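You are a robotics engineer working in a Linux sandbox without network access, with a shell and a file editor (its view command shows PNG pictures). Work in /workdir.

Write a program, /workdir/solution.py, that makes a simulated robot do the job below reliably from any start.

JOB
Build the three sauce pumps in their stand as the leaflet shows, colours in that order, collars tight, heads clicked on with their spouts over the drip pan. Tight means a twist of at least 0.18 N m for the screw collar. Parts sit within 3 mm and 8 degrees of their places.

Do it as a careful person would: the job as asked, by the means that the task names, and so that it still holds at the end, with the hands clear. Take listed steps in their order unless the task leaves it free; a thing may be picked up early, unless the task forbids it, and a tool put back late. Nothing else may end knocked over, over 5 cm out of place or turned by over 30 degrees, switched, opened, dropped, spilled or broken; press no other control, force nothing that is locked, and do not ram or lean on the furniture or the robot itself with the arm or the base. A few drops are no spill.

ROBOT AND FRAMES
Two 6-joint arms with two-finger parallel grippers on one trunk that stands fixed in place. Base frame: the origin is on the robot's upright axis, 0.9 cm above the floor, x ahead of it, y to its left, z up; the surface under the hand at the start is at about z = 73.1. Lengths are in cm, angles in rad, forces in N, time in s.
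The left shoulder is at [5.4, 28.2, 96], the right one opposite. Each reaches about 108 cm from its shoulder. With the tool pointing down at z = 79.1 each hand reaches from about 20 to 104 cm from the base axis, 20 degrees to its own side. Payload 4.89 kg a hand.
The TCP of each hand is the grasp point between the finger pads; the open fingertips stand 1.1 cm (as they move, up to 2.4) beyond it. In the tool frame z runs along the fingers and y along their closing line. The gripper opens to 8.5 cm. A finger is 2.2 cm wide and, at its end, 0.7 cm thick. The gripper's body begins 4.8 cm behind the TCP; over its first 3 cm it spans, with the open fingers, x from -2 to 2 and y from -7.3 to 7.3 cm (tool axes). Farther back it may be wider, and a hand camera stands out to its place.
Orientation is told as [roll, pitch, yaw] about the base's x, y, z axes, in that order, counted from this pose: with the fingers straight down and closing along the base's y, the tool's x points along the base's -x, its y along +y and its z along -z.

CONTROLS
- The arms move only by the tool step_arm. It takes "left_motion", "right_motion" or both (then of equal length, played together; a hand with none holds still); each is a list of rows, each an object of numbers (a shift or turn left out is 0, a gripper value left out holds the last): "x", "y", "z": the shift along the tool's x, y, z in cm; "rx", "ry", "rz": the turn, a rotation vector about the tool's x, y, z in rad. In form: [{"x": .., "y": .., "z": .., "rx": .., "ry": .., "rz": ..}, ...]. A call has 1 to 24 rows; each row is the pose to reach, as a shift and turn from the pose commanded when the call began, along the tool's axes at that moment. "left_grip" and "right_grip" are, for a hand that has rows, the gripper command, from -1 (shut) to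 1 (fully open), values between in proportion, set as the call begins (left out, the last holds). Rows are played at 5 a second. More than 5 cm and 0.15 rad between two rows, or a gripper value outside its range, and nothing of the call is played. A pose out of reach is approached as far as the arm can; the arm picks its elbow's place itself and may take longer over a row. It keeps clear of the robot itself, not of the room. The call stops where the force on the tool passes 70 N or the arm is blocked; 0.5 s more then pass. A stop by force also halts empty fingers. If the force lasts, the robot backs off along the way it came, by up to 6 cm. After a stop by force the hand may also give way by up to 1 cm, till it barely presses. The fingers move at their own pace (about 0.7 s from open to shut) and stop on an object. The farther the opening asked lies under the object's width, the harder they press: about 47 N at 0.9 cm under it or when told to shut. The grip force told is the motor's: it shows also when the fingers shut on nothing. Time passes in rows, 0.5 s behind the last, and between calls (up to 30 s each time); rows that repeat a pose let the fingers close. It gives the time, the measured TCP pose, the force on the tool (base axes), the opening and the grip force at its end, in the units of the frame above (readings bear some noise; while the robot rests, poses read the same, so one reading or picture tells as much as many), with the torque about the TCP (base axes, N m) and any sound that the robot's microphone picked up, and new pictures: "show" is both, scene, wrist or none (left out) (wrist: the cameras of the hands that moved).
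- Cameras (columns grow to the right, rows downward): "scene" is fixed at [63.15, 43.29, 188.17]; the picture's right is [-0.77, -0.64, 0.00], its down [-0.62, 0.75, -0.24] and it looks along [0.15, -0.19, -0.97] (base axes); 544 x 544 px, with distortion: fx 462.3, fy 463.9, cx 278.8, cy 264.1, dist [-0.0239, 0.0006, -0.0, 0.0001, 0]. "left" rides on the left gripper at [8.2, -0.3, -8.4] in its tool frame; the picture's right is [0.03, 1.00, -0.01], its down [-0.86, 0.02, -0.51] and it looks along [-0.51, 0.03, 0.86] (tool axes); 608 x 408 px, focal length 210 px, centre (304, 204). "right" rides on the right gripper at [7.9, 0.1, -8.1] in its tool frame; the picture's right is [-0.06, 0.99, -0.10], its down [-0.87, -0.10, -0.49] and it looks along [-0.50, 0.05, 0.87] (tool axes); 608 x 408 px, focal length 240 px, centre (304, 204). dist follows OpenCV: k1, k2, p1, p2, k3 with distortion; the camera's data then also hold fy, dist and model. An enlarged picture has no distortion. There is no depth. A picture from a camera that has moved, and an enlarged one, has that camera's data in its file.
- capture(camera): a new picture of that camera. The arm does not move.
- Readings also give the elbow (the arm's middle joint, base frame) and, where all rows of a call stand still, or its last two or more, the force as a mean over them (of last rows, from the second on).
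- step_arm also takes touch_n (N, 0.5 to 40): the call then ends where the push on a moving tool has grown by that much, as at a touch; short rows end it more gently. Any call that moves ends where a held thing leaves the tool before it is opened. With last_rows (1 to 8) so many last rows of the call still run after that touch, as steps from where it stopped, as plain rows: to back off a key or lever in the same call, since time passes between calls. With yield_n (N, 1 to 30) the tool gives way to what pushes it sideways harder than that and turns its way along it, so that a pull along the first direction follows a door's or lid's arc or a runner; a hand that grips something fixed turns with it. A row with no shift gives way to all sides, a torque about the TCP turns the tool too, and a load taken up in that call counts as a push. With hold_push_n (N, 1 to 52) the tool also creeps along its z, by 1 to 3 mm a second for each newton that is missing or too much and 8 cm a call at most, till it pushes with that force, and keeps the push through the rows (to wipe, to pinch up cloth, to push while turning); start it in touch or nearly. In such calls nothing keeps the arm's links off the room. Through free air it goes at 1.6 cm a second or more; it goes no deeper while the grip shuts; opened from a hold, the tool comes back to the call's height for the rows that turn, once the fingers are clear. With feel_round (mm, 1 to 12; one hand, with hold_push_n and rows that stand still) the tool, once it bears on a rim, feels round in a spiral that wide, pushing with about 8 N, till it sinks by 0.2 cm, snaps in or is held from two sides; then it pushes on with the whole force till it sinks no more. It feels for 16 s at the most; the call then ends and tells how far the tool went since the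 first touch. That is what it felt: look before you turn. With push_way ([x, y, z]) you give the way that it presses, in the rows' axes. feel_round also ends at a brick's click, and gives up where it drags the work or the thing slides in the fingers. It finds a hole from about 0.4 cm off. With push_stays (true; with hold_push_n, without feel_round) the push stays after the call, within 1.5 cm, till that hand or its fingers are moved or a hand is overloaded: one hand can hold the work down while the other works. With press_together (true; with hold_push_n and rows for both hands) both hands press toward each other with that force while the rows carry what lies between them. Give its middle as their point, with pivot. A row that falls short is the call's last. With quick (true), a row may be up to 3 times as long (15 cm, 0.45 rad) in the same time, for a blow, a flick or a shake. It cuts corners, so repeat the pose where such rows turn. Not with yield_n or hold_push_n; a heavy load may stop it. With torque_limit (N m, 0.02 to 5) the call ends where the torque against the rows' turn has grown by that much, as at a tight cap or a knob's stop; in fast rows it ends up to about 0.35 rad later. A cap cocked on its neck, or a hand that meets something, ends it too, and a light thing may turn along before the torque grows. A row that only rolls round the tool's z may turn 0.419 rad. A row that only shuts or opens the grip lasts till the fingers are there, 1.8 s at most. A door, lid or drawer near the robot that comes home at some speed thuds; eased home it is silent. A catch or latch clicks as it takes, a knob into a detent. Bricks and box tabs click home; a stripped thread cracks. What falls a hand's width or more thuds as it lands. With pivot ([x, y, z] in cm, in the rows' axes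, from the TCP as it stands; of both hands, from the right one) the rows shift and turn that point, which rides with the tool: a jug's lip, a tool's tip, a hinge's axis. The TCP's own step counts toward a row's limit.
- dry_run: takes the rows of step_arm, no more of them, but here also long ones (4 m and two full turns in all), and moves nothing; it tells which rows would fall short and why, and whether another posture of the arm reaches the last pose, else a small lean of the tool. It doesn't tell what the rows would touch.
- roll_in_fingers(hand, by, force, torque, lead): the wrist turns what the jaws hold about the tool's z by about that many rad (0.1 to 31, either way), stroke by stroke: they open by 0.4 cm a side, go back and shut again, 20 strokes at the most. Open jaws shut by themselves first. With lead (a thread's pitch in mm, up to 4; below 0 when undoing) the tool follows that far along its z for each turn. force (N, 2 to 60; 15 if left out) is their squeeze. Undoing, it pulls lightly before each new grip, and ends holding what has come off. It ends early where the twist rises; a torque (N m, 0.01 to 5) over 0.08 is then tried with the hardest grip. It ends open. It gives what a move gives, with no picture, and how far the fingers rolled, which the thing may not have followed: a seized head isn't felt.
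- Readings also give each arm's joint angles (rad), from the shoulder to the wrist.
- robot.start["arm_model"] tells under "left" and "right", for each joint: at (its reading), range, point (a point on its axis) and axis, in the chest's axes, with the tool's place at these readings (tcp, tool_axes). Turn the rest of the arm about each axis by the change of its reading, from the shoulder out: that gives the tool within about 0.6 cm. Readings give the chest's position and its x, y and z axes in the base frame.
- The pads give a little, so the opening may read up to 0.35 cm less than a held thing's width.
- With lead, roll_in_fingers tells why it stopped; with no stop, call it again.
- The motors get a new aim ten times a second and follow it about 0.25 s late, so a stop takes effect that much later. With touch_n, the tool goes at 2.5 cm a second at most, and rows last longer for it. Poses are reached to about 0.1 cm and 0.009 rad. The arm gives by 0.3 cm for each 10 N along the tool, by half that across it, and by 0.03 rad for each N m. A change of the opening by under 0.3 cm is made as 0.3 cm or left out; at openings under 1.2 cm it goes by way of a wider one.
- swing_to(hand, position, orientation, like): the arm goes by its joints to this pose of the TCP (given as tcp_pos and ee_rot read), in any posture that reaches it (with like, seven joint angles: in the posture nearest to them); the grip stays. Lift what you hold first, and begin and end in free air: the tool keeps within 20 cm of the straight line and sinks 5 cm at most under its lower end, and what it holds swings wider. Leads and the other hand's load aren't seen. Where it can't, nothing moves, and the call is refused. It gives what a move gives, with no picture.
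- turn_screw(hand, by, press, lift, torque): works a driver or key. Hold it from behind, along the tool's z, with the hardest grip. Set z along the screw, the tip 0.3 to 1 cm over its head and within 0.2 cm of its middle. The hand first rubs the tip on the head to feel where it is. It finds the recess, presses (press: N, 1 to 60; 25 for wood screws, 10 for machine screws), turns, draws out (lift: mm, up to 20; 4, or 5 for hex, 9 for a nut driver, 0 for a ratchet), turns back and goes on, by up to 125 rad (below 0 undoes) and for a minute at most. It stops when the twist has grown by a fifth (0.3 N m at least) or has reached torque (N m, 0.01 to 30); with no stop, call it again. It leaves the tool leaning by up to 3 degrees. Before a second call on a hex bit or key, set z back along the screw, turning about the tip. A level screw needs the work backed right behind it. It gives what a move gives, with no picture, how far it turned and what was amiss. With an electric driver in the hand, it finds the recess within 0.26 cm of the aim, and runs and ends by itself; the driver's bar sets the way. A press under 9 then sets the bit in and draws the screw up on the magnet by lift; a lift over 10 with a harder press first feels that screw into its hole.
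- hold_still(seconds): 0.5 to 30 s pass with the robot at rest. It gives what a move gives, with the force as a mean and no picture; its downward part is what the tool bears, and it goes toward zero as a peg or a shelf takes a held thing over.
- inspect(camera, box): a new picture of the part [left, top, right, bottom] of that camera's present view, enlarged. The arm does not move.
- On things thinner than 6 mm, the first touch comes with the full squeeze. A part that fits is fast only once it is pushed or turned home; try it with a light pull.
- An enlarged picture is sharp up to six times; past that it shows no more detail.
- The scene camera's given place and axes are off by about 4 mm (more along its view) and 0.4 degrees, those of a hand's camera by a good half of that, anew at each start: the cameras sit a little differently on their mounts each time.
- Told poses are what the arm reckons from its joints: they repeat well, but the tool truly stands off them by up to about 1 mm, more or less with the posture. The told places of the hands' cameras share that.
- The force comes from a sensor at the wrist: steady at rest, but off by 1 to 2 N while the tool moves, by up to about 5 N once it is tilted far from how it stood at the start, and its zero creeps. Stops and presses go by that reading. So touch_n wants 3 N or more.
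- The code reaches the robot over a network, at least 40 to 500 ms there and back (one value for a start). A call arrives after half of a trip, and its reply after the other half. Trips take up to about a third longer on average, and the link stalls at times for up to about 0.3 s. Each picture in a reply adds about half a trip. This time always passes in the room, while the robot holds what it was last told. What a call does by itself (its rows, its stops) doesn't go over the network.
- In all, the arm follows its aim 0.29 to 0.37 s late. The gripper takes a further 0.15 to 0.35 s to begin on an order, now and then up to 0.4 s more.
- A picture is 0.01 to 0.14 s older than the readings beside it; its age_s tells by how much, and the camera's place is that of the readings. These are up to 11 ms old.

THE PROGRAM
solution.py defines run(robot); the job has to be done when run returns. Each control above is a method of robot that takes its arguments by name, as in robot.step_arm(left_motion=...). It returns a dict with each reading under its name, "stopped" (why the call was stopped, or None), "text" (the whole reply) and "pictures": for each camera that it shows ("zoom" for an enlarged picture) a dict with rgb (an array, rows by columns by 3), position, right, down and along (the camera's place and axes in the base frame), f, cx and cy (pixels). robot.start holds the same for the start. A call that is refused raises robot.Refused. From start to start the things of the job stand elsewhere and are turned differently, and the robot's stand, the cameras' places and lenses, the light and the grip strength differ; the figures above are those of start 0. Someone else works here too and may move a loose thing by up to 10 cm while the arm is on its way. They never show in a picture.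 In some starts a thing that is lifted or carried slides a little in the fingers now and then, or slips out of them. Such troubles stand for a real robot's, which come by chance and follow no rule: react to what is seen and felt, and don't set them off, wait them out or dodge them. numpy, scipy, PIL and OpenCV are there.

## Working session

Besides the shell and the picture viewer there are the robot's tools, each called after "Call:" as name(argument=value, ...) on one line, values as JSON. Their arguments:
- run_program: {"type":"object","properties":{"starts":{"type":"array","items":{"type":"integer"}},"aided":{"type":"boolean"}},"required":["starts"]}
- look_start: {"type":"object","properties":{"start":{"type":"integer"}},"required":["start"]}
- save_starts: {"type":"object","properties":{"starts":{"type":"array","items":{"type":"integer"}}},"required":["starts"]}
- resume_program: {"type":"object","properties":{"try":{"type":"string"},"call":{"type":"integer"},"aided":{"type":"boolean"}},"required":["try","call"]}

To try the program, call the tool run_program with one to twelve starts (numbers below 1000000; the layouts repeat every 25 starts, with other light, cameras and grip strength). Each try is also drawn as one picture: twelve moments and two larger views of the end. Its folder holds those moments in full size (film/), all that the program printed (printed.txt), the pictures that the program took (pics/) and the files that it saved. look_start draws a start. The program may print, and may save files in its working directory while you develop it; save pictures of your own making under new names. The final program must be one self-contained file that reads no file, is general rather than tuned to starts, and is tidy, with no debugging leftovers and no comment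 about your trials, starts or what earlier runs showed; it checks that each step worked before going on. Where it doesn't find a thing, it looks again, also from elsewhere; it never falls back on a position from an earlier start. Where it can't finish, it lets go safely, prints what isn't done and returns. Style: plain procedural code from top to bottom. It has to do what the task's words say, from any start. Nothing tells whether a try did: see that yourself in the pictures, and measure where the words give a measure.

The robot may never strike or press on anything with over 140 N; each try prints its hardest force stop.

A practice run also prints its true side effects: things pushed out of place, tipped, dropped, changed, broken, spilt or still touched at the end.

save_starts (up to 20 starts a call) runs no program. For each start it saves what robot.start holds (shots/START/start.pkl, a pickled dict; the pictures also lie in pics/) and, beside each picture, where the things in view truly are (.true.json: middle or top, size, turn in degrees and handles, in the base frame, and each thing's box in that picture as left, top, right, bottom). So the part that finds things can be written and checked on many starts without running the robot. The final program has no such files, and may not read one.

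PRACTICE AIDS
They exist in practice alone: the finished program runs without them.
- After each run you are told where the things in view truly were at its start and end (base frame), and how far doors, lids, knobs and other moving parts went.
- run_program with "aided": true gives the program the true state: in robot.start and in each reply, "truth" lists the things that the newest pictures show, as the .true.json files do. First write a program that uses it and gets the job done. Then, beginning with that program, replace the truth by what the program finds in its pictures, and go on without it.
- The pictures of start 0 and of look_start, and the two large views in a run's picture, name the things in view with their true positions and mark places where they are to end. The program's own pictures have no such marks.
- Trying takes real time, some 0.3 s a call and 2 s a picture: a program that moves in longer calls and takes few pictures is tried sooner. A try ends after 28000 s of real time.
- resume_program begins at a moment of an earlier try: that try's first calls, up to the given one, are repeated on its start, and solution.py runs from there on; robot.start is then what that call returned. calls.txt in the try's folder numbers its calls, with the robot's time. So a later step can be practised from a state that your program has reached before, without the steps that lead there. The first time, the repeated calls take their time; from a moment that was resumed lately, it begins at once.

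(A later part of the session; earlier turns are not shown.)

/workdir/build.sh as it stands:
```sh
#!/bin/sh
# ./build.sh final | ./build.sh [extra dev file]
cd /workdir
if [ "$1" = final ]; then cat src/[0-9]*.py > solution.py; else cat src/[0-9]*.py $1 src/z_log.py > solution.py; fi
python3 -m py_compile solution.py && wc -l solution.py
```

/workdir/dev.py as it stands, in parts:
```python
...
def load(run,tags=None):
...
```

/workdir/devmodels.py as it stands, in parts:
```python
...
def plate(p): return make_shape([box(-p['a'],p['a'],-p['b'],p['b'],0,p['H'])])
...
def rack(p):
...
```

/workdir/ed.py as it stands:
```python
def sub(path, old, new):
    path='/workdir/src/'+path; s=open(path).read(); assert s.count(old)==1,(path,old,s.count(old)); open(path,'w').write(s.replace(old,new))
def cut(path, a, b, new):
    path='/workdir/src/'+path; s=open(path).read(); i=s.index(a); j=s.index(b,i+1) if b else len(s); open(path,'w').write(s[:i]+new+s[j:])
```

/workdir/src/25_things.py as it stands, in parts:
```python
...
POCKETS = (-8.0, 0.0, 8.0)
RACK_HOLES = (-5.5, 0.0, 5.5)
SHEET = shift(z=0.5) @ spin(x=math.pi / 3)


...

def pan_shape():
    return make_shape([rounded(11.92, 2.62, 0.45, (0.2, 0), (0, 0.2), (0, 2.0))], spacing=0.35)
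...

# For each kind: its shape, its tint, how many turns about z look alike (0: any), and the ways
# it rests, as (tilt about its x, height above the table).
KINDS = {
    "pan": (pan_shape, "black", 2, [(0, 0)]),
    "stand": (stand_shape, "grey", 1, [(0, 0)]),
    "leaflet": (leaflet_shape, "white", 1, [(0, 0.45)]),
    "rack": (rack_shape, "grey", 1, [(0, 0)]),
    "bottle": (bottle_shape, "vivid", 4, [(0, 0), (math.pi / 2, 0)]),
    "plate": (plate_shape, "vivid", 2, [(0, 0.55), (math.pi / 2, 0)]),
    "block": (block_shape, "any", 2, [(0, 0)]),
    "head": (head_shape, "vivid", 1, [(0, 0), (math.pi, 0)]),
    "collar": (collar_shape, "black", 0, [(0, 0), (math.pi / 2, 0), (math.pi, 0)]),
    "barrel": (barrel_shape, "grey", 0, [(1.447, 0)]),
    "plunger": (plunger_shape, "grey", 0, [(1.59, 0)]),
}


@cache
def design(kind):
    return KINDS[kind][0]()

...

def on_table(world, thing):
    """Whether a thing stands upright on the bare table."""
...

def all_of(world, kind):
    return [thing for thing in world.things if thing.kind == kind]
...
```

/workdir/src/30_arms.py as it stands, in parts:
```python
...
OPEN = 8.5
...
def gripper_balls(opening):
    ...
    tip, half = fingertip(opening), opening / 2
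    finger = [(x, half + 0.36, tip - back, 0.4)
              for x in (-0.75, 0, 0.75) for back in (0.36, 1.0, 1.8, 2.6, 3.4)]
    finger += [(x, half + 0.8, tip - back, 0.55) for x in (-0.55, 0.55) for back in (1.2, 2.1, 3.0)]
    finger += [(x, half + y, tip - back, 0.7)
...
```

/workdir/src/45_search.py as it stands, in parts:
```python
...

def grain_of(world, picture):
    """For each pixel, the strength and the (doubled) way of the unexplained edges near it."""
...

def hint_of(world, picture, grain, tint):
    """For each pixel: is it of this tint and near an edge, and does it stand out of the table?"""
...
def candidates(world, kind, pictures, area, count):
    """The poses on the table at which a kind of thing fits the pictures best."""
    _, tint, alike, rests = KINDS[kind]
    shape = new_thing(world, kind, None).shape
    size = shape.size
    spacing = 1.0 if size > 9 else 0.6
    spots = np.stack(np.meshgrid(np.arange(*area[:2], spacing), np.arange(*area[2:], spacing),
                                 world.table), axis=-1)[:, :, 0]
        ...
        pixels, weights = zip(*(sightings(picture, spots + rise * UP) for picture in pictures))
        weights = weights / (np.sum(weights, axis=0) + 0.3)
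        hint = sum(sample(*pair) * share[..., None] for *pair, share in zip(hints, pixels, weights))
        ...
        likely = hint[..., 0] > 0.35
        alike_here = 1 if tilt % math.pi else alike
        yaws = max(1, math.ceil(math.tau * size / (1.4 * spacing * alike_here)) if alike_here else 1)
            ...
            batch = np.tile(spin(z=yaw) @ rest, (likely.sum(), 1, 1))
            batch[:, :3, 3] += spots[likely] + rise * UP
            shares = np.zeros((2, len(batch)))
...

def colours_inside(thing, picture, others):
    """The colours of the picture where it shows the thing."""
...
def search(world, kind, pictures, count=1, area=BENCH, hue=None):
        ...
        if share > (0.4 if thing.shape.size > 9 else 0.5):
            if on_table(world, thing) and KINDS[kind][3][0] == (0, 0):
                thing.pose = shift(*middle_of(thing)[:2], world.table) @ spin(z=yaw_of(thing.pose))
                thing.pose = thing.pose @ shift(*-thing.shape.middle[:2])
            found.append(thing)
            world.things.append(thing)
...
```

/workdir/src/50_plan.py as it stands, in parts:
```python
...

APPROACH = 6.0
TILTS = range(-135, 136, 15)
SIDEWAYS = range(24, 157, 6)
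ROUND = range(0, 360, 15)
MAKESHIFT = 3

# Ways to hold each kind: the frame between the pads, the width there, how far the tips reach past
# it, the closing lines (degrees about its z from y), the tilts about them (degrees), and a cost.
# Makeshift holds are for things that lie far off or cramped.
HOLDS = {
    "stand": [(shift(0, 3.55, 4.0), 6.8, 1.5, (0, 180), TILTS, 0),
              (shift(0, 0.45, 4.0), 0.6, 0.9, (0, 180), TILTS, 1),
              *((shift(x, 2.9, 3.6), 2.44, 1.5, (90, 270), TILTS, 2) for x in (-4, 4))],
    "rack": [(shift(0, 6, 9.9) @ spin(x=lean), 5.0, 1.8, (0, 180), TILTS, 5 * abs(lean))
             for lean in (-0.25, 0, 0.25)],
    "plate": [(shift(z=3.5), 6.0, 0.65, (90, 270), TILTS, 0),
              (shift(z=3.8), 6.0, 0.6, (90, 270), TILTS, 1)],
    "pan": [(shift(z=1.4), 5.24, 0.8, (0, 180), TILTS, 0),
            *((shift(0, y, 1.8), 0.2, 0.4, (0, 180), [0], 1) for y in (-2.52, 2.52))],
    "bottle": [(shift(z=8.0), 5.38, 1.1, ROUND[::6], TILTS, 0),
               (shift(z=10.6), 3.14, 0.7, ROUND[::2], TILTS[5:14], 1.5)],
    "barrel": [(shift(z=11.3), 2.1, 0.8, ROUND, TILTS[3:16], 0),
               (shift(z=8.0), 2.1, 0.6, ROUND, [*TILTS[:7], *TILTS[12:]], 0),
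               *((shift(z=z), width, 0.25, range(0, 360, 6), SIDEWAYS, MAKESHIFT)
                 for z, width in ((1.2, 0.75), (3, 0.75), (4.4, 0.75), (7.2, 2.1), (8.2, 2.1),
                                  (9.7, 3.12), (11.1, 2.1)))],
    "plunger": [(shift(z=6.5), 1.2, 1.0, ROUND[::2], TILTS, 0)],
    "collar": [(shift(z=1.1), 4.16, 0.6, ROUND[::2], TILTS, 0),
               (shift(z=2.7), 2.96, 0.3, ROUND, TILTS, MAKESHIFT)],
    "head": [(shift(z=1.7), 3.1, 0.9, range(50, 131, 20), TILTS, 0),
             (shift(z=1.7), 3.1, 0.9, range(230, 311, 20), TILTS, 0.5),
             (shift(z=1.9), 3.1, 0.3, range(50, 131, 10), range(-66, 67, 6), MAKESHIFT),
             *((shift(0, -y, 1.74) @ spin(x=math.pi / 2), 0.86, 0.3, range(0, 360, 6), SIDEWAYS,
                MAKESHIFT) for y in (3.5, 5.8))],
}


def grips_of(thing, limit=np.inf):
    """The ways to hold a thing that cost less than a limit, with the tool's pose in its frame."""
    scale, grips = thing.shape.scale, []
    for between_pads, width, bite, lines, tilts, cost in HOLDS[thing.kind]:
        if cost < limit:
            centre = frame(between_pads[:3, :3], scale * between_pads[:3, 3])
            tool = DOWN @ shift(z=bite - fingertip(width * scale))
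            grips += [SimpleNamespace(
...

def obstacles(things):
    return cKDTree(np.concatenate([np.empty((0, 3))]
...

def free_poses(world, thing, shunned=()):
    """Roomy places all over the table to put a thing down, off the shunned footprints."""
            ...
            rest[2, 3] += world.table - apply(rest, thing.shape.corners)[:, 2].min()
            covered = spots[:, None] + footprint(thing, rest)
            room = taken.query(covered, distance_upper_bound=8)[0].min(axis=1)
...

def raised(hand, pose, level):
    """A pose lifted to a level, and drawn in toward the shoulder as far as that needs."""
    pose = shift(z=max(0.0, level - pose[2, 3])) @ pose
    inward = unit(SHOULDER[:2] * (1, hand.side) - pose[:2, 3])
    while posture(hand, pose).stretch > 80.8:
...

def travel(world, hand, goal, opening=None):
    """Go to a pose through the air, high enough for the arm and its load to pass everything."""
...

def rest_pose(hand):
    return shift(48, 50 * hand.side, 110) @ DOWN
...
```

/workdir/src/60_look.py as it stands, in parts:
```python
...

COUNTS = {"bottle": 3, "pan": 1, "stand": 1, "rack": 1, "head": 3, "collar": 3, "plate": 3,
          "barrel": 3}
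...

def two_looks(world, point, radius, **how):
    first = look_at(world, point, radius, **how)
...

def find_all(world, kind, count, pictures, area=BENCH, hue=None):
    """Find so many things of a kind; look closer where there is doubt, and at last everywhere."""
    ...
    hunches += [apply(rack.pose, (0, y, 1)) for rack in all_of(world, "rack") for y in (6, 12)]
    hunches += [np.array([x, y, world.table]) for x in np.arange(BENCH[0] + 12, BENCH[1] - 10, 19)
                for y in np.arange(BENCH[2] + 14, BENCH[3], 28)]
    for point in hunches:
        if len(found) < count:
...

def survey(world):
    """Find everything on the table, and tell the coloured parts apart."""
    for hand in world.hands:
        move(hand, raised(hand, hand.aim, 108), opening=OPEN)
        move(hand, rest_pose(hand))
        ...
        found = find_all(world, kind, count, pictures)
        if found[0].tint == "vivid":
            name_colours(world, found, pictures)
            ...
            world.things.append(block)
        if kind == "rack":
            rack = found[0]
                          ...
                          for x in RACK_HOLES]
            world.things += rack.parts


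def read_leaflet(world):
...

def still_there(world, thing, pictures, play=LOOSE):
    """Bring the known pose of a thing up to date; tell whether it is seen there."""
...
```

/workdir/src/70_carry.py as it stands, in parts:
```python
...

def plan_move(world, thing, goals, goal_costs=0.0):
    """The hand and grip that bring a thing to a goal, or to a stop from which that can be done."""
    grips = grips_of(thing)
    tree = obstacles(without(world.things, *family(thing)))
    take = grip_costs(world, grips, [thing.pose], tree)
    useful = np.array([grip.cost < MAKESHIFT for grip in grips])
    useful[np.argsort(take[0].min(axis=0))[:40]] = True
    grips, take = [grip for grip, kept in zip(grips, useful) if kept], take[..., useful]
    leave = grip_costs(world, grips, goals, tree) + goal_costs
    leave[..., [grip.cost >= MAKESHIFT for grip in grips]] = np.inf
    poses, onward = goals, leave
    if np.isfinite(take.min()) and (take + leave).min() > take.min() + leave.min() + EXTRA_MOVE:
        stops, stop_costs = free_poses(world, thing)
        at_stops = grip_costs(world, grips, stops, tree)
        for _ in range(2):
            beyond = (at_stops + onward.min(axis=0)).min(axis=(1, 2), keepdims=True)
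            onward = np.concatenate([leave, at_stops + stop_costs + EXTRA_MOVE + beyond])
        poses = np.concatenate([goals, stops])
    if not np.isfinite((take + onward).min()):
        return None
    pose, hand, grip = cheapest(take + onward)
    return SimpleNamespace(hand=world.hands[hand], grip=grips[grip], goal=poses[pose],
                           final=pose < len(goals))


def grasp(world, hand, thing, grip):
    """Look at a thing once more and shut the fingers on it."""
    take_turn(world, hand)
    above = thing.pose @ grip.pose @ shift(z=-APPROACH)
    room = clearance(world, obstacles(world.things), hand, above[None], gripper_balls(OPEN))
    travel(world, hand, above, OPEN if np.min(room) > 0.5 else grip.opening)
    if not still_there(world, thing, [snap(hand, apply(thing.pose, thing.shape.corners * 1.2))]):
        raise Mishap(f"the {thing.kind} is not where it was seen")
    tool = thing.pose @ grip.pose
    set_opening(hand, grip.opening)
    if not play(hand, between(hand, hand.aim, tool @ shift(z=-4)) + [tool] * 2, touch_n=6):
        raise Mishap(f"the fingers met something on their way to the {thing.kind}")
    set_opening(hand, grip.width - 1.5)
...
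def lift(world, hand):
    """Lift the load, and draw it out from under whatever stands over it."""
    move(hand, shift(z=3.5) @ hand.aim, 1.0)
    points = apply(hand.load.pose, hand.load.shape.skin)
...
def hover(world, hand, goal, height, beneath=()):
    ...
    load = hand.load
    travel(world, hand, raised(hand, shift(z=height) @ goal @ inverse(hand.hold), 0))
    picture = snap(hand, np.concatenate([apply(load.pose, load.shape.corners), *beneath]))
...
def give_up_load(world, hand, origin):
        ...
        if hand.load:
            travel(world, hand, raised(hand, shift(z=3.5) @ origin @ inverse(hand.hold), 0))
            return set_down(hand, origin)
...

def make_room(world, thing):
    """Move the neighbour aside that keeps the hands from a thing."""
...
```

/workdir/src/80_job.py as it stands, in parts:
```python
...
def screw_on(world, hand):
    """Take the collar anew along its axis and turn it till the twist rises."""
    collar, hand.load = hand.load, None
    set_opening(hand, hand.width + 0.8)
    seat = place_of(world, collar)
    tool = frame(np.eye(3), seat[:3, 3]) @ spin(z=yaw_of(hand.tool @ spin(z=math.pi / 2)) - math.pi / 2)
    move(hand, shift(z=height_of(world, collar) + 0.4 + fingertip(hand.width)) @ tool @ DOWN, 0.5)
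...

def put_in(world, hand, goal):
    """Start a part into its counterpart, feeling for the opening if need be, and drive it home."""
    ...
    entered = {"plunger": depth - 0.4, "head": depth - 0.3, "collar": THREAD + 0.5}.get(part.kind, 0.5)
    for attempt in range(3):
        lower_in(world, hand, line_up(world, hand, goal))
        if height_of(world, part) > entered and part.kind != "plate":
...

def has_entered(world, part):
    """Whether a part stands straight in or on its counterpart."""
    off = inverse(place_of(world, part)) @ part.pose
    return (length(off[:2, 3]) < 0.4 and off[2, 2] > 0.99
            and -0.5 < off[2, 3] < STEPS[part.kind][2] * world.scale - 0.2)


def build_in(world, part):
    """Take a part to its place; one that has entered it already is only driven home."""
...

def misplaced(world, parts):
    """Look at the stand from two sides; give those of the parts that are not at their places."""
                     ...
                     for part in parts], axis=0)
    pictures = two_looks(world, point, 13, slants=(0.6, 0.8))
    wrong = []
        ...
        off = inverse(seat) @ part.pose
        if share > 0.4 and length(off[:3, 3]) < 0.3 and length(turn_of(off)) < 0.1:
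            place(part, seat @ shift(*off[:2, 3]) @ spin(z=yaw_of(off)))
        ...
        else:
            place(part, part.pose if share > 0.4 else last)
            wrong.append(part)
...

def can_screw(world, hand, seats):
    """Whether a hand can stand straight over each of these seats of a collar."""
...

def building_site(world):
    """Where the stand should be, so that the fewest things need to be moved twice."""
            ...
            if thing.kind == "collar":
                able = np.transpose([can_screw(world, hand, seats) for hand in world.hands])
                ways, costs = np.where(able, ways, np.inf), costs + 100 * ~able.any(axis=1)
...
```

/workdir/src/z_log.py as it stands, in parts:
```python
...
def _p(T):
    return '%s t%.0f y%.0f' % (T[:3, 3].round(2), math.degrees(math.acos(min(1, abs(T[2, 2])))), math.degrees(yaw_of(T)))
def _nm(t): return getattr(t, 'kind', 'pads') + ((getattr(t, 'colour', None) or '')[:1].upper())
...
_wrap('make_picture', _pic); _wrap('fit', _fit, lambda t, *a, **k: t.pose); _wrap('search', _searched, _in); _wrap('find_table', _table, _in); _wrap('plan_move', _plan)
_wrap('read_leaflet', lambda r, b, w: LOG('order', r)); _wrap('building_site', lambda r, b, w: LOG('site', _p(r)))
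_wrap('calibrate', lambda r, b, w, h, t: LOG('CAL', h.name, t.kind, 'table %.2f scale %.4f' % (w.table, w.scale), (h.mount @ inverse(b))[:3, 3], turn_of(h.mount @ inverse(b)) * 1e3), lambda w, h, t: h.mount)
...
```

```bash
cd /workdir && python3 - <<'E'
from ed import *
# ---- things
sub('25_things.py',"RACK_HOLES = (-5.5, 0.0, 5.5)\n","RACK_HOLES = (-5.5, 0.0, 5.5)\nSLOTS = (-3.5, 0.0, 3.5)\n")
sub('25_things.py',"def pan_shape():",'''def plates_shape():
    """What shows of the three name plates in their block."""
    return make_shape([box(-3, 3, y - 0.15, y + 0.15, 1.75, 4.75) for y in sorted(SLOTS, key=abs)])


def pan_shape():''')
cut('25_things.py',"# For each kind:","@cache",'''# For each kind: its shape, its tint, how many turns about z look alike (0: any), and the ways
# it rests on the table, as (tilt about x, turn about its own z), the steadiest first.
STANDING, LYING, UPSIDE_DOWN = (0, 0), (math.pi / 2, 0), (math.pi, 0)
KINDS = {
    "pan": (pan_shape, "black", 2, [STANDING]),
    "stand": (stand_shape, "grey", 1, [STANDING]),
    "leaflet": (leaflet_shape, "white", 1, [STANDING]),
    "rack": (rack_shape, "grey", 1, [STANDING]),
    "bottle": (bottle_shape, "vivid", 4, [STANDING, LYING]),
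    "plate": (plate_shape, "vivid", 2, [LYING, STANDING, (math.pi / 2, math.pi / 2)]),
    "plates": (plates_shape, "vivid", 2, [STANDING]),
    "block": (block_shape, "any", 2, [STANDING]),
    "head": (head_shape, "vivid", 1, [STANDING, (1.53, 1.42), (1.53, -1.42), (3.05, 0)]),
    "collar": (collar_shape, "black", 0, [STANDING, LYING, UPSIDE_DOWN]),
    "barrel": (barrel_shape, "grey", 0, [(1.455, 0)]),
    "plunger": (plunger_shape, "grey", 0, [(1.59, 0)]),
}


''')
cut('25_things.py',"def on_table","def all_of",'''def lowest(thing, pose):
    """The height of a thing's underside in a pose."""
    return min(pose[2, 3], apply(pose, thing.shape.corners)[:, 2].min())


def rests_of(world, thing):
    """The poses in which a thing rests on the table with its middle over the origin."""
    poses = [spin(x=tilt) @ spin(z=turn) @ shift(*-thing.shape.middle)
             for tilt, turn in KINDS[thing.kind][3]]
    return np.array([shift(z=world.table - lowest(thing, pose)) @ pose for pose in poses])


def settle(world, thing):
    """If a thing's pose is nearly one of rest on the table, make it that exactly."""
    ups = (rests_of(world, thing)[:, None] @ turns(KINDS[thing.kind][2] or 360))[..., 2, :3]
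    ups = ups.reshape(-1, 3) @ thing.pose[:3, :3].T
    up, middle = ups[ups[:, 2].argmax()], shift(*middle_of(thing))
    pose = middle @ spin(*np.cross(up, UP)) @ inverse(middle) @ thing.pose
    if up[2] > 0.997 and abs(lowest(thing, pose) - world.table) < 0.25:
        place(thing, shift(z=world.table - lowest(thing, pose)) @ pose)


''')
sub('30_arms.py',"""    finger = [(x, half + 0.36, tip - back, 0.4)
              for x in (-0.75, 0, 0.75) for back in (0.36, 1.0, 1.8, 2.6, 3.4)]
""","""    finger = [(x, half + 0.42, tip - 0.5, 0.4) for x in (-0.65, 0, 0.65)]
    finger += [(x, half + 0.36, tip - back, 0.4)
               for x in (-0.75, 0, 0.75) for back in (1.0, 1.8, 2.6, 3.4)]
""")
# ---- search
cut('45_search.py',"def grain_of","def hint_of",'''def bare(picture, things):
    """The free part of a picture that none of these things covers."""
    mask = picture.free.copy()
    for thing in things:
        for corners in thing.shape.solids:
            seen = apply(inverse(camera_of(picture)) @ thing.pose, corners)
            if seen[:, 2].min() > 1:
                blot(mask, pixels_of(picture, seen))
    return mask


def grain_of(world, picture, unexplained):
    """For each pixel, the strength and the (doubled) way of the unexplained edges near it."""
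    x, y = picture.slopes
    tensor = np.dstack([(x * x + y * y).sum(2), (y * y - x * x).sum(2), -2 * (x * y).sum(2)])
    unexplained = cv2.erode(unexplained, np.ones((5, 5)))
    tensor *= unexplained[..., None] / np.sqrt(tensor[..., :1] + 16)
    height = camera_of(picture)[2, 3] - world.table
    tensor = cv2.GaussianBlur(tensor, (0, 0), 0.28 * picture.f / height)
    return np.dstack([tensor / (tensor[..., :1] + 2.5), unexplained])


''')
cut('45_search.py',"    _, tint, alike, rests = KINDS[kind]","    spacing = 1.0 if",'''    thing = new_thing(world, kind, None)
    shape, size, alike = thing.shape, thing.shape.size, KINDS[kind][2]
''')
cut('45_search.py',"    spots = np.stack(np.meshgrid","        weights = weights / (np.sum",'''    spots = np.stack(np.meshgrid(np.arange(*area[:2], spacing), np.arange(*area[2:], spacing), 0),
                     axis=-1)[:, :, 0]
    grains = [grain_of(world, picture, bare(picture, world.things)) for picture in pictures]
    hints = [hint_of(world, *pair, thing.tint) for pair in zip(pictures, grains)]
    sketches, poses, scores = {}, [], []
    for rest in rests_of(world, thing):
        middles = spots + apply(rest, shape.middle)
        pixels, weights = zip(*(sightings(picture, middles) for picture in pictures))
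''')
sub('45_search.py',"1 if tilt % math.pi else alike","alike if abs(rest[2, 2]) > 0.999 else 1")
sub('45_search.py',"spots[likely] + rise * UP","spots[likely]")
sub('45_search.py',"def colours_inside(",'''def strangeness(world, picture, tint):
    """The edges that no known thing explains, and the pixels of a tint that none explains."""
    unexplained, explained = picture.free.copy(), 0 * picture.free
    for thing in world.things:
        for pixel in edges_in_view(thing, picture, world.things).pixels:
            cv2.circle(unexplained, pixel.round().astype(int), 1, 0, -1)
        if thing.tint == tint:
            explained = np.maximum(explained, 1 - bare(picture, [thing]))
    grain = grain_of(world, picture, unexplained)
    hint = hint_of(world, picture, np.dstack([grain[..., :3], picture.free]), tint)
    return grain, hint[..., int(tint == "grey")] * (1 - 0.8 * explained)


def tumbled(world, kind, pictures, area, count):
    """The poses, at any height and slant, at which a kind of thing fits the pictures best.

    Random poses are scored, and the best of them are varied by less and less.
    """
    thing, random, sketches = new_thing(world, kind, None), np.random.default_rng(0), {}
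    shape, centre = thing.shape, thing.shape.skin.mean(axis=0)
    probes = random.choice(shape.skin, 24, replace=False)
    grains, hints = zip(*(strangeness(world, picture, thing.tint) for picture in pictures))

    def rate(poses):
        points = probes @ poses[:, :3, :3].transpose(0, 2, 1) + poses[:, None, :3, 3]
        scores = -ramp(points[..., 2].min(axis=1), world.table - 0.2, world.table - 2)
        for picture, grain, hint in zip(pictures, grains, hints):
            found, shown = edge_scores(shape, poses, picture, grain, sketches)
            inside = sample(hint, sightings(picture, points)[0]).mean(axis=1)
            scores += (found / (shown + 0.3) + 0.6 * inside) / len(pictures)
        return scores

    spots = random.uniform((*area[::2], world.table), (*area[1::2], world.table + 16), (999, 999, 3))
    odds = np.prod([sample(hint, sightings(picture, spots)[0]) + 0.02
                    for picture, hint in zip(pictures, hints)], axis=0, dtype=float).ravel()
    spots = random.choice(spots.reshape(-1, 3), 120000, p=odds / odds.sum())
    axes = Rotation.random(len(spots), random).as_matrix()
    for spread in (0.8, 0.6, 0.4, 0.3, 0.2, 0.12, 0):
        poses = np.tile(np.eye(4), (len(spots), 1, 1))
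        poses[:, :3, :3], poses[:, :3, 3] = axes, spots - axes @ centre
        order = np.argsort(-np.concatenate([rate(some) for some in np.array_split(poses, 8)]))
        cells = np.column_stack([spots / 3, axes[:, :, 2] * 2]).round()[order]
        best = order[np.sort(np.unique(cells, axis=0, return_index=True)[1])]
        best = best[:count + round(800 * spread)]
        kept = np.repeat(best, 60)
        noise = random.normal(0, spread, (2, len(kept), 3)) * (np.arange(len(kept)) % 60 > 0)[:, None]
        spots = spots[kept] + noise[0]
        axes = Rotation.from_rotvec(noise[1] * 1.5 / shape.size).as_matrix() @ axes[kept]
    return list(poses[best])


def colours_inside(''')
cut('45_search.py',"            if on_table(world, thing) and","            found.append(thing)","            settle(world, thing)\n")
# ---- plan
cut('50_plan.py',"TILTS = ","def obstacles",'''MAKESHIFT = 3
ROUND, FINE = range(0, 360, 15), range(0, 360, 6)
TILTS, SIDEWAYS = range(-135, 136, 15), range(24, 157, 6)


def swivel(line, tilt, sink=0.0):
    """Turn the closing line from y about z, and then tilt the tool about it; in degrees."""
    return spin(z=math.radians(line)) @ shift(x=-sink) @ spin(y=math.radians(tilt))


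def full(centre, width, bite, lines, tilts=TILTS, cost=0.0):
    """Holds in which the fingertips reach past a centre by bite."""
    return centre, width, cost, [swivel(line, tilt) @ DOWN @ shift(z=bite)
                                 for line in lines for tilt in tilts]


def shallow(centre, width, depth, lines=FINE, tilts=SIDEWAYS, cost=MAKESHIFT):
    """Holds from the side, in which the pads' corners pass the centre's z axis by depth only."""
    return centre, width, cost, [
        swivel(line, tilt, depth - 0.5) @ shift(0.6 * np.sign(90 - tilt), 0, -0.5) @ DOWN @ roll
        for roll in turns(2) for line in lines for tilt in tilts]


@cache
def holds():
    """The ways to hold each kind. Makeshift ones are for what lies far off, cramped or fallen."""
    return {
        "stand": [full(shift(0, 3.55, 4.0), 6.8, 1.5, (0, 180)),
                  full(shift(0, 0.45, 4.0), 0.6, 0.9, (0, 180), cost=1),
                  *(full(shift(x, 2.9, 3.6), 2.44, 1.5, (90, 270), cost=2) for x in (-4, 4))],
        "rack": [full(shift(0, 6, 9.9) @ spin(x=lean), 5.0, 1.8, (0, 180), cost=5 * abs(lean))
                 for lean in (-0.25, 0, 0.25)],
        "plate": [full(shift(z=3.5), 6.0, 0.65, (90, 270)),
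                  full(shift(z=3.8), 6.0, 0.6, (90, 270), cost=1),
                  shallow(shift(z=3.6), 6.0, 0.07, (90, 270), (30, 45, 60), 2),
                  shallow(shift(z=2.1), 6.0, 0.07, (90, 270)),
                  shallow(shift(z=2.1) @ spin(y=math.pi / 2), 4.2, 0.07, (90, 270)),
                  *(full(shift(x, 0, z), 0.3, 0.3, (0, 180), ROUND, MAKESHIFT + 1)
                    for x in (-2.3, 2.3) for z in (0.7, 3.5))],
        "pan": [full(shift(z=1.4), 5.24, 0.8, (0, 180)),
                *(full(shift(x, y, 1.8), 0.2, 0.4, (0, 180), [0], 1 + abs(x))
                  for x in (-4, 0, 4) for y in (-2.52, 2.52))],
        "bottle": [full(shift(z=8.0), 5.38, 1.1, ROUND[::6]),
                   full(shift(z=10.6), 3.14, 0.7, ROUND[::2], TILTS[5:14], 1.5),
                   *(shallow(shift(z=z), 5.38, -0.5, ROUND[::6]) for z in (2, 5))],
        "barrel": [full(shift(z=11.3), 2.1, 0.8, ROUND, TILTS[3:16]),
                   full(shift(z=8.0), 2.1, 0.6, ROUND, [*TILTS[:7], *TILTS[12:]]),
                   *(shallow(shift(z=z), 0.75, 0.35) for z in (0.8, 2.8, 4.6)),
                   *(shallow(shift(z=z), 2.1, 0.4) for z in (7.4, 10.9)),
                   shallow(shift(z=9.7), 3.12, 0.4)],
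        "plunger": [full(shift(z=6.5), 1.2, 1.0, ROUND[::2]),
                    shallow(shift(z=6.3), 1.2, 0.5, ROUND, (30, 45, 60), 2),
                    *(shallow(shift(z=z), 1.2, 0.4, cost=MAKESHIFT) for z in (3.3, 6.5))],
        "collar": [full(shift(z=1.1), 4.16, 0.6, ROUND[::2]),
                   full(shift(z=0.9), 4.16, 0.4, ROUND, ROUND, MAKESHIFT),
                   full(shift(z=2.7), 2.96, 0.3, ROUND, TILTS[4:15], MAKESHIFT)],
        "head": [full(shift(z=1.7), 3.1, 0.9, range(50, 131, 20)),
                 full(shift(z=1.7), 3.1, 0.9, range(230, 311, 20), cost=0.5),
                 *(full(shift(z=1.9), 3.1, 0.3, range(side + 50, side + 131, 10), FINE, MAKESHIFT)
                   for side in (0, 180)),
                 *(shallow(shift(0, -y, 1.74) @ spin(x=math.pi / 2), 0.86, 0.4) for y in (3.5, 5.8))],
    }


def grips_of(thing, limit=np.inf):
    """The ways to hold a thing that cost less than a limit, with the tool's pose in its frame."""
    scale, grips = thing.shape.scale, []
    for centre, width, cost, tools in holds()[thing.kind]:
        width *= scale
        poses = frame(centre[:3, :3], scale * centre[:3, 3]) @ tools @ shift(z=-fingertip(width))
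        grips += [SimpleNamespace(pose=pose, width=width, cost=cost,
                                  opening=width + (1 if cost < MAKESHIFT else 0.6))
                  for pose in poses if cost < limit]
    return grips


''')
cut('50_plan.py',"def free_poses","            covered = spots",'''def free_poses(world, thing, shunned=(), rests=1):
    """Roomy places all over the table to put a thing down, off the shunned footprints."""
    others = without(world.things, *family(thing))
    taken = cKDTree(np.concatenate([*map(footprint, others), *shunned,
                                    *(footprint(other, other.home) for other in others)]))
    spots = np.mgrid[BENCH[0]:NEAR:2, BENCH[2]:BENCH[3]:2].reshape(2, -1).T
    poses, costs = [], []
    for way in rests_of(world, thing)[:rests]:
        for rest in turns(12) @ way:
''')
sub('50_plan.py',"APPROACH = 6.0\n","APPROACH = 6.0\nNEAR = 97.0\n")
cut('50_plan.py',"def travel","def rest_pose",'''def detour(world, hand, goal):
    """How far aside to carry a load at half way, so that it passes over bare table."""
    start, end = middle_of(hand.load)[:2], apply(goal @ hand.hold, hand.load.shape.middle)[:2]
    offsets = np.mgrid[-24:25:2, -24:25:2].reshape(2, -1).T
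    bends = (start + end) / 2 + offsets
    ways = np.concatenate([np.linspace(start, bends, 25), np.linspace(bends, end, 25)])
    taken = cKDTree(np.concatenate([*map(footprint, without(world.things, *family(hand.load)))]))
    far = np.linalg.norm(ways - SHOULDER[:2] * (1, hand.side), axis=-1)
    risks = (1 + 4 * ramp(taken.query(ways)[0], 6, 1) + 12 * ramp(inside_table(world, ways), 7, 0)
             + 8 * ramp(far, 84, 92))
    costs = (risks[1:] * np.linalg.norm(np.diff(ways, axis=0), axis=-1)).sum(axis=0)
    return offsets[np.argmin(costs + 0.1 * np.linalg.norm(offsets, axis=1))]


def travel(world, hand, goal, opening=None):
    """Go to a pose through the air: an empty hand well above everything, a load low and slowly."""
    balls = gripper_balls(max(hand.opening, opening or 0))
    passage = [hand.aim] + between(hand, hand.aim, goal, 2.0 if hand.load else 4.0)
    floors = [max(world.table + 16, min(hand.aim[2, 3], goal[2, 3]))] * len(passage)
    if hand.load:
        points = thinned(apply(hand.hold, hand.load.shape.skin), 1.2)
        balls = np.concatenate([balls, np.column_stack([points, np.full(len(points), 0.4)])])
        aside = detour(world, hand, goal)
        passage = [shift(*aside * (1 - abs(part))) @ pose
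                   for part, pose in zip(np.linspace(-1, 1, len(passage)), passage)]
        floors = [pose[2, 3] + world.table + 2.5 - lowest(hand.load, pose @ hand.hold)
                  for pose in passage]
    tree = obstacles(without(world.things, *family(hand.load)))
    levels = []
    for pose, floor in zip(passage, floors):
        tried = np.array([shift(z=floor - pose[2, 3] + rise) @ pose for rise in range(26)])
        room = np.min(clearance(world, tree, hand, tried, balls, 1.6), axis=0)
        levels.append(floor + 1 + max(np.flatnonzero(room < 1.5), default=-1))
    levels[0], levels[-1] = max(levels[0], hand.aim[2, 3]), max(levels[-1], goal[2, 3])
    places = np.array(passage)[:, :2, 3]
    spans = np.linalg.norm(places - places[:, None], axis=-1)
    levels = (levels - (4 if hand.load else 0.7) * np.maximum(spans - 4.2, 0)).max(axis=1)
    stops = [hand.aim, *(raised(hand, shift(z=level - pose[2, 3]) @ pose)
                         for pose, level in zip(passage, levels)), goal]
    path = [pose for one, two in zip(stops, stops[1:]) if max(apart(one, two)) > 0.001
            for pose in between(hand, one, two, 3.5 if hand.load else 4.9)]
    if not play(hand, path + [goal] * 2, opening):
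        raise Mishap(f"the {hand.name} arm was stopped: {hand.reply['stopped']}")


''')
cut('50_plan.py',"def raised","    inward = unit",'''def within_reach(hand, pose):
    """A pose, drawn in toward the shoulder as far as the arm needs."""
''')
sub('50_plan.py',"*(raised(hand, shift","*(within_reach(hand, shift")
sub('60_look.py',"raised(hand, hand.aim, 108)","shift(z=max(108 - hand.aim[2, 3], 0)) @ hand.aim")
sub('70_carry.py',"raised(hand, shift(z=height) @ goal @ inverse(hand.hold), 0)","within_reach(hand, shift(z=height) @ goal @ inverse(hand.hold))")
sub('70_carry.py',"raised(hand, shift(z=3.5) @ origin @ inverse(hand.hold), 0)","within_reach(hand, shift(z=3.5) @ origin @ inverse(hand.hold))")
# ---- look
sub('60_look.py','"collar": 3, "plate": 3,','"collar": 3, "plates": 1,')
cut('60_look.py','''        if found[0].tint == "vivid":''','''        if kind == "rack":''','''        if kind in ("bottle", "head"):
            name_colours(world, found, pictures)
''')
sub('60_look.py','''            world.things += rack.parts
''','''            world.things += rack.parts
    sort_plates(world)
''')
sub('60_look.py',"def survey(world):",'''def sort_plates(world):
    """Look closely at the name plates, to know each of them and their block."""
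    plates = all_of(world, "plates")[0]
    block = new_thing(world, "block", plates.pose)
    block.parts = [new_thing(world, "plate", plates.pose @ shift(0, y * world.scale, 0.53))
                   for y in SLOTS]
    world.things = without(world.things, plates) + family(block)
    pictures = two_looks(world, middle_of(plates), 8, distance=22)
    for thing in family(block) + block.parts:
        refit(thing, pictures, world.things, IN_PLACE)
    name_colours(world, block.parts, pictures)


def survey(world):''')
cut('60_look.py',"def still_there",None,'''def still_there(world, thing, pictures):
    """Bring the known pose of a thing up to date; tell whether it is seen there."""
    before = thing.pose
    level = np.abs(before[2, :3]).max() > 0.9999
    share = refit(thing, pictures, world.things, ON_TABLE if level else LOOSE)
    if share * colouring(world, thing, pictures) > (0.36 if thing.shape.size > 9 else 0.42):
        return True
    place(thing, before)
    return False


def best_pose(world, thing, poses, pictures):
    """Move a thing to the best fit near any of these poses; tell how good that is."""
    best, pose_of_best = 0.0, thing.pose
    for pose in poses:
        place(thing, pose)
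        share = match(world, thing, pictures, play=FREE, doubt=0.3)
        sunk = lowest(thing, thing.pose) < world.table - 0.4
        if share > best and not sunk and not overlaps(world, thing):
            best, pose_of_best = share, thing.pose
    place(thing, pose_of_best)
    return best


def turn_name_up(world, plate, pictures):
    """Make the pose of a plate agree with its lettering, which runs along its upper edge."""
    band = np.mgrid[-2:2.01:0.1, 0:1, 2.7:3.61:0.1].reshape(3, -1).T * world.scale
    poses = [plate.pose, plate.pose @ shift(z=4.2 * world.scale) @ spin(y=math.pi)]
    flicker = np.zeros(2)
    for picture in pictures:
        facing = abs(unit(camera_of(picture)[:3, 3] - middle_of(plate)) @ plate.pose[:3, 1])
        pixels, weights = sightings(picture, np.array([apply(pose, band) for pose in poses]))
        slopes = np.linalg.norm([sample(slope, pixels) for slope in picture.slopes], axis=(0, 3))
        flicker += facing * np.median(slopes * weights, axis=1)
    place(plate, poses[flicker.argmax()])


def locate(world, thing, poses, pictures, area):
    """Find a thing in an area, however it lies, and confirm that by a closer look."""
    share = best_pose(world, thing, poses + candidates(world, thing.kind, pictures, area, 12), pictures)
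    if share < 0.7 and thing.kind in STEPS:
        poses = [thing.pose] + tumbled(world, thing.kind, pictures, area, 16)
        share = best_pose(world, thing, poses, pictures)
    if share < 0.35:
        return False
    world.things.append(thing)
    pictures = looks(world, middle_of(thing), thing.shape.size + 2, 2, distance=24)
    if best_pose(world, thing, [thing.pose], pictures) < 0.42:
        world.things.pop()
        return False
    if thing.kind == "plate":
        turn_name_up(world, thing, pictures)
    settle(world, thing)
    return True


def find_again(world, thing, guesses=()):
    """Search for a thing that may have moved: where it was, along its way, and then all over."""
    known, poses = world.things, [thing.pose, *guesses]
    places = [apply(pose, thing.shape.middle)[:2] for pose in poses]
    places += sorted(all_over(), key=lambda spot: length(spot - places[0]))
    world.things = without(known, *family(thing))
    try:
        for spot in places:
            pictures = looks(world, np.append(spot, world.table + 3), 18, 3, distance=32)
            for holder in [other for other in known if any(part is thing for part in other.parts)]:
                if holder.pump is None and not still_there(world, holder, pictures):
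                    return find_again(world, holder)
            if locate(world, thing, poses, pictures, around(spot, 22)):
                return None
    finally:
        world.things = known
    raise RuntimeError(f"a {thing.kind} is lost")
''')
cut('60_look.py',"def two_looks","def find_all",'''def looks(world, point, radius, count=2, **how):
    """Pictures of a place from several sides, by one hand."""
    pictures = [look_at(world, point, radius, **how)]
    while len(pictures) < count:
        pictures.append(look_at(world, point, radius, hands=[pictures[0].hand], earlier=pictures, **how))
    return pictures


def all_over():
    """Places (x, y) whose surroundings cover the bench."""
    return [np.array([x, y]) for x in np.arange(BENCH[0] + 12, BENCH[1] - 10, 19)
            for y in np.arange(BENCH[2] + 14, BENCH[3], 28)]


''')
cut('60_look.py',"    hunches += [np.array([x, y, world.table])","    for point in hunches:","    hunches += [np.append(spot, world.table) for spot in all_over()]\n")
for f in ('60_look.py','80_job.py'):
    s=open('src/'+f).read(); open('src/'+f,'w').write(s.replace('two_looks','looks'))
# ---- carry
cut('70_carry.py',"def plan_move","def grasp",'''def plan_move(world, thing, goals, goal_costs=0.0):
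    """The hand and grip that bring a thing to a goal, or to a stop from which that can be done.

    It tries the direct way, then stops on the table, and then stops that turn the thing over.
    """
    every = grips_of(thing)
    tree = obstacles(without(world.things, *family(thing)))
    takes = grip_costs(world, every, [thing.pose], tree)
    useful = np.array([grip.cost < MAKESHIFT for grip in every])
    leaves = np.full((len(goals), *takes.shape[1:]), np.inf)
    leaves[..., useful] = grip_costs(world, grips_of(thing, MAKESHIFT), goals, tree) + goal_costs
    least = takes.min() + leaves.min(initial=np.inf)
    useful[np.argsort(takes[0].min(axis=0))[:40]] = True
    for rests in (0, 1, 4) if np.isfinite(least) else ():
        useful |= (rests > 1) & (np.random.default_rng(0).random(len(every)) * len(every) < 700)
        grips = [grip for grip, kept in zip(every, useful) if kept]
        poses, onward = goals, leaves[..., useful]
        if rests:
            stops, stop_costs = free_poses(world, thing, rests=rests)
            at_stops = grip_costs(world, grips, stops, tree)
            poses = np.concatenate([goals, stops])
            for _ in range(3):
                beyond = (at_stops + onward.min(axis=0)).min(axis=(1, 2), keepdims=True)
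                onward = np.concatenate([onward[:len(goals)],
                                         at_stops + stop_costs + EXTRA_MOVE + beyond])
        costs = takes[..., useful] + onward
        if costs.min() < (np.inf if rests else least + EXTRA_MOVE):
            pose, hand, grip = cheapest(costs)
            return SimpleNamespace(hand=world.hands[hand], grip=grips[grip], goal=poses[pose],
                                   final=pose < len(goals))
    return None


''')
sub('70_carry.py',"""    if not play(hand, between(hand, hand.aim, tool @ shift(z=-4)) + [tool] * 2, touch_n=6):
        raise""","""    play(hand, between(hand, hand.aim, tool @ shift(z=-4)) + [tool @ shift(z=-0.3), tool, tool],
         touch_n=6)
    if apart(hand.tool, tool)[0] > 0.3:
        raise""")
sub('70_carry.py',"""    load = hand.load
    hover(world, hand, goal, 3.5)
""","""    load = hand.load
    lift(world, hand)
    hover(world, hand, goal, 2.5)
""")
sub('70_carry.py',"move(hand, shift(z=3.5) @ hand.aim, 1.0)","move(hand, shift(z=2.7) @ hand.aim, 0.9)")
cut('70_carry.py',"def make_room",None,'''def make_room(world, thing, goals, goal_costs):
    """Move the neighbour aside that keeps the hands from a thing or from its goals."""
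    ends = np.array([thing.pose, *goals[:1]])[:, :3, 3]
    movable = [other for other in without(world.things, thing)
               if other.kind in ("pan", "bottle", "barrel", "collar", "head") and other.pump is None]
    movable.sort(key=lambda other: np.linalg.norm(middle_of(other) - ends, axis=1).min()
                 - other.shape.size)
    racks = without(all_of(world, "rack"), thing)
    for gone in [*([other] for other in movable[:4] + racks), movable[:3], movable[:3] + racks]:
        fewer = without(world.things, *sum(map(family, gone), []))
        plan = plan_move(SimpleNamespace(**{**vars(world), "things": fewer}), thing, goals, goal_costs)
        if plan:
            if gone[0].kind == "rack" and gone[0].home is None:
                gone[0].home = gone[0].pose
            zone = [np.array(ring(radius, 0, x, y))[:, :2]
                    for radius in (1, 3.5, 6) for pose in (thing.pose, plan.goal)
                    for x, y, _ in apply(pose @ plan.grip.pose, np.outer((0, -6, -12, -18), UP))]
            return carry(world, gone[0], *free_poses(world, gone[0], zone))
    raise RuntimeError(f"the {thing.kind} can't be reached")


def carry(world, thing, goals, goal_costs=0.0, finish=put_down):
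    """Bring a thing to one of the goals; after a mishap, find it and begin again."""
    for _ in range(14):
        plan, origin = plan_move(world, thing, goals, goal_costs), thing.pose
        if not plan:
            make_room(world, thing, goals, goal_costs)
            continue
        try:
            grasp(world, plan.hand, thing, plan.grip)
            origin = thing.pose
            if plan.final:
                return finish(world, plan.hand, plan.goal)
            put_down(world, plan.hand, plan.goal)
        except Mishap as mishap:
            print(f"{mishap}; trying again")
            give_up_load(world, plan.hand, origin)
            find_again(world, thing, [origin, plan.goal])
    raise RuntimeError(f"the {thing.kind} could not be brought to its place")
''')
# ---- job
cut('80_job.py',"def has_entered","def misplaced",'''def can_screw(hand, seats, stretch):
    """Whether a hand can stand straight over these seats of a collar with no more stretch."""
    return posture(hand, shift(z=9) @ seats @ DOWN).stretch < stretch


def build_in(world, part):
    goals = alike_poses(part, place_of(world, part))
    hand_costs = [[0 if part.kind != "collar" or can_screw(hand, goals[0], 80.4) else np.inf]
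                  for hand in world.hands]
    carry(world, part, goals, hand_costs, put_in)


''')
cut('80_job.py',"def can_screw(world, hand, seats):","def building_site","")
sub('80_job.py',"can_screw(world, hand, seats) for","can_screw(hand, seats, 79) for")
sub('80_job.py',"def put_in(world",'''def has_entered(world, part):
    """Whether a part stands straight in or on its counterpart."""
    off = inverse(place_of(world, part)) @ part.pose
    return (length(off[:2, 3]) < 0.4 and off[2, 2] > 0.99
            and -0.5 < off[2, 3] < STEPS[part.kind][2] * world.scale - 0.2)


def put_in(world''')
sub('80_job.py',"""    for attempt in range(3):
        lower_in(""","""    if has_entered(world, part):
        straight = shift(z=height_of(world, part)) @ place_of(world, part)
        move(hand, straight @ inverse(hand.hold), touch_n=15)
        return drive_home(world, hand)
    lift(world, hand)
    for attempt in range(3):
        lower_in(""")
sub('80_job.py',"if share > 0.4 and length(off","if share > 0.33 and length(off")
sub('80_job.py',"part.pose if share > 0.4 else last","part.pose if share > 0.33 else last")
E
./build.sh; cat > t8.py <<'E'
from dev import *
import sys
def world_at(run):
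    c=pickle.load(open(sorted(glob.glob(f'runs/{run}/c*.pkl'))[0],'rb')); w=SimpleNamespace(**c['world']); w.things=[]
    for d in c['things']: w.things.append(SimpleNamespace(shape=sized(design(d['kind']),d.pop('scale')),**d))
    for t in w.things: t.parts=[]
    return w
if __name__=='__main__':
  import sim
  for k in range(12):
    P,H=load(f'008_start{k}',['survey']); w=sim.world_of(k); B=all_of(w,'block')[0]
    w.things=[t for t in w.things if t.kind not in('plate','block','barrel')]; t0=time.time()
    T=[new_thing(w,'plates',p) for p in candidates(w,'plates',P,BENCH,15)]
    S=sorted([(round(match(w,t,P,play=LOOSE),2),round(length(t.pose[:2,3]-B.pose[:2,3]),1)) for t in T])[::-1]; print(k,len(P),S[:4],'%.0fs'%(time.time()-t0))
E
OMP_NUM_THREADS=1 python3 t8.py
```

```text
1993 solution.py
0 10 [(0.55, 0.2), (0.39, 3.6), (0.36, 1.7), (0.31, 3.2)] 1s
1 10 [(0.54, 1.2), (0.49, 0.2), (0.38, 3.6), (0.35, 3.5)] 2s
2 10 [(0.58, 0.5), (0.57, 0.5), (0.38, 3.2), (0.29, 3.5)] 1s
3 10 [(0.53, 0.1), (0.35, 1.1), (0.34, 3.2), (0.33, 3.5)] 2s
4 10 [(0.34, 0.5), (0.21, 3.1), (0.16, 2.0), (0.13, 3.4)] 2s
5 10 [(0.6, 0.2), (0.4, 3.5), (0.38, 3.4), (0.32, 2.2)] 2s
6 10 [(0.35, 0.2), (0.18, 3.2), (0.17, 2.1), (0.12, 3.3)] 2s
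7 10 [(0.56, 0.3), (0.49, 0.4), (0.38, 3.5), (0.37, 3.5)] 1s
8 10 [(0.24, 3.1), (0.19, 3.3), (0.18, 3.4), (0.17, 3.3)] 1s
9 10 [(0.57, 0.2), (0.36, 3.3), (0.33, 3.3), (0.32, 3.3)] 1s
10 10 [(0.59, 0.2), (0.59, 0.1), (0.4, 3.2), (0.39, 3.2)] 2s
11 10 [(0.52, 0.7), (0.52, 0.7), (0.34, 3.8), (0.34, 3.8)] 1s
```

```bash
cd /workdir && python3 - <<'E'
from ed import *
cut('60_look.py',"def sort_plates","def survey(world):",'''def best_block(world, pictures, area):
    """The likeliest block with its three name plates, and how well the worst of them fits."""
    best = (0.0, None)
    for pose in candidates(world, "plates", pictures, area, 8):
        plates = new_thing(world, "plates", pose)
        fit(plates, pictures, world.things)
        block = new_thing(world, "block", plates.pose)
        block.parts = [new_thing(world, "plate", block.pose @ shift(0, y * world.scale, 0.53))
                       for y in SLOTS]
        trial = SimpleNamespace(things=world.things + family(block))
        share = min([match(trial, plate, pictures) for plate in 2 * block.parts][3:])
        if share > best[0]:
            best = (share, block)
    return best


def find_plates(world, pictures):
    """Find the block with the name plates, and confirm it by a closer look."""
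    block = best_block(world, pictures, BENCH)[1]
    for spot in ([block.pose[:2, 3]] * 2 if block else []) + all_over():
        closer = looks(world, np.append(spot, world.table + 3), 12, 3)
        share, block = best_block(world, closer, around(spot, 15))
        if share > 0.42:
            world.things += family(block)
            plates, block.parts = block.parts, []
            refit(block, closer, world.things, IN_PLACE)
            block.parts = plates
            return name_colours(world, plates, closer)
    raise RuntimeError("the name plates were not found")


''')
sub('60_look.py',"    sort_plates(world)\n","    find_plates(world, pictures)\n    find_all(world, \"barrel\", 3, pictures)\n")
sub('60_look.py',''' "collar": 3, "plates": 1,
          "barrel": 3}''',''' "collar": 3}''')
s=open('t8.py').read(); i=s.index("    T=[new_thing")
open('t8.py','w').write(s[:i]+"    s,b=best_block(w,P,BENCH); print(k,round(s,2),round(length(b.pose[:2,3]-B.pose[:2,3]),1),'%.0fs'%(time.time()-t0),end=' | ')\n")
sub('z_log.py',"_wrap('read_leaflet'","""def _bb(r, b, *a): _D.depth -= 1; LOG('block %.2f' % r[0], r[1] and _p(r[1].pose))
def _bp(r, b, w, t, poses, pics):
    _D.depth -= 1; LOG('  best of', len(poses)); _fit(r, t.pose, t, pics, w.things)
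_wrap('best_block', _bb, _in); _wrap('best_pose', _bp, _in); _wrap('tumbled', lambda r, b, *a: LOG('  tumbled %.0fs' % _D.dt))
_wrap('turn_name_up', lambda r, b, w, t, p: LOG('  name up', t.pose[:3, 2]))
_wrap('read_leaflet'""")
sub('z_log.py',"math.acos(min(1, abs(T[2, 2])))","math.acos(np.clip(T[2, 2], -1, 1))")
E
cat > src/x1.py <<'E'

# dev: let go of loads at random moments of a carry
_R = SimpleNamespace(rng=None, n={}, p=0.45)
_travel0, _play0 = travel, play
def travel(world, hand, goal, opening=None):
    global play
    if _R.rng is None: _R.rng = np.random.default_rng(int(hand.robot.start['left_tcp_pos'][0] * 1000 + world.table * 1e4))
    L = hand.load
    if L and L.kind not in ('stand', 'rack') and apart(hand.aim, goal)[0] > 5 and not _R.n.get(id(L)) and _R.rng.random() < _R.p:
        _R.n[id(L)] = 1
        def play(hand, poses, opening=None):
            k = max(2, int(len(poses) * _R.rng.random() ** 1.3) - 2)
            _play0(hand, poses[:k]); LOG('DROP', _nm(L), '%d/%d' % (k, len(poses)), _p(L.pose), 'h%.1f' % (lowest(L, L.pose) - world.table))
            hand.load = None; _play0(hand, poses[k:k + 4], min(hand.width + 1.5, OPEN)); place(L, hand.tool @ hand.hold)
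            raise Mishap('dropped')
    try: return _travel0(world, hand, goal, opening)
    finally: play = _play0
E
./build.sh src/x1.py; export OMP_NUM_THREADS=1; python3 t8.py & timeout 500 python3 sim.py 0 9 1 11; wait
```

```text
2033 solution.py
0 0 17s [72. 20.] (panL0/0) (staL0/0) barL27/60 FAIL TypeError('dry.<locals>.mr() takes 2 positional arguments but 4 were given')
9 0 36s [78. 18.] (panL0/0) (heaR0/0) (staL14/15) (barL6/7) (barL6/7) FAIL TypeError('dry.<locals>.mr() takes 2 positional arguments but 4 were given')
0 0.42 0.2 6s | 1 0.49 0.2 6s | 2 0.32 0.5 5s | 3 0.41 0.2 6s | 4 0.22 0.5 7s | 5 0.46 0.2 6s | 6 0.11 0.1 6s | 7 0.42 0.5 7s | 8 0.02 27.4 6s | 9 0.48 0.2 6s | 10 0.42 0.1 7s | 11 0.36 0.7 6s | 1 0 24s [84. 26.] (botL0/0) (staL15/15) barL23/60 barL27/60 colL45/45 (heaR32/32*3)
11 0 37s [74.  6.] (panL0/0) (staL0/0) barL25/60 (barL28/29*3)
```

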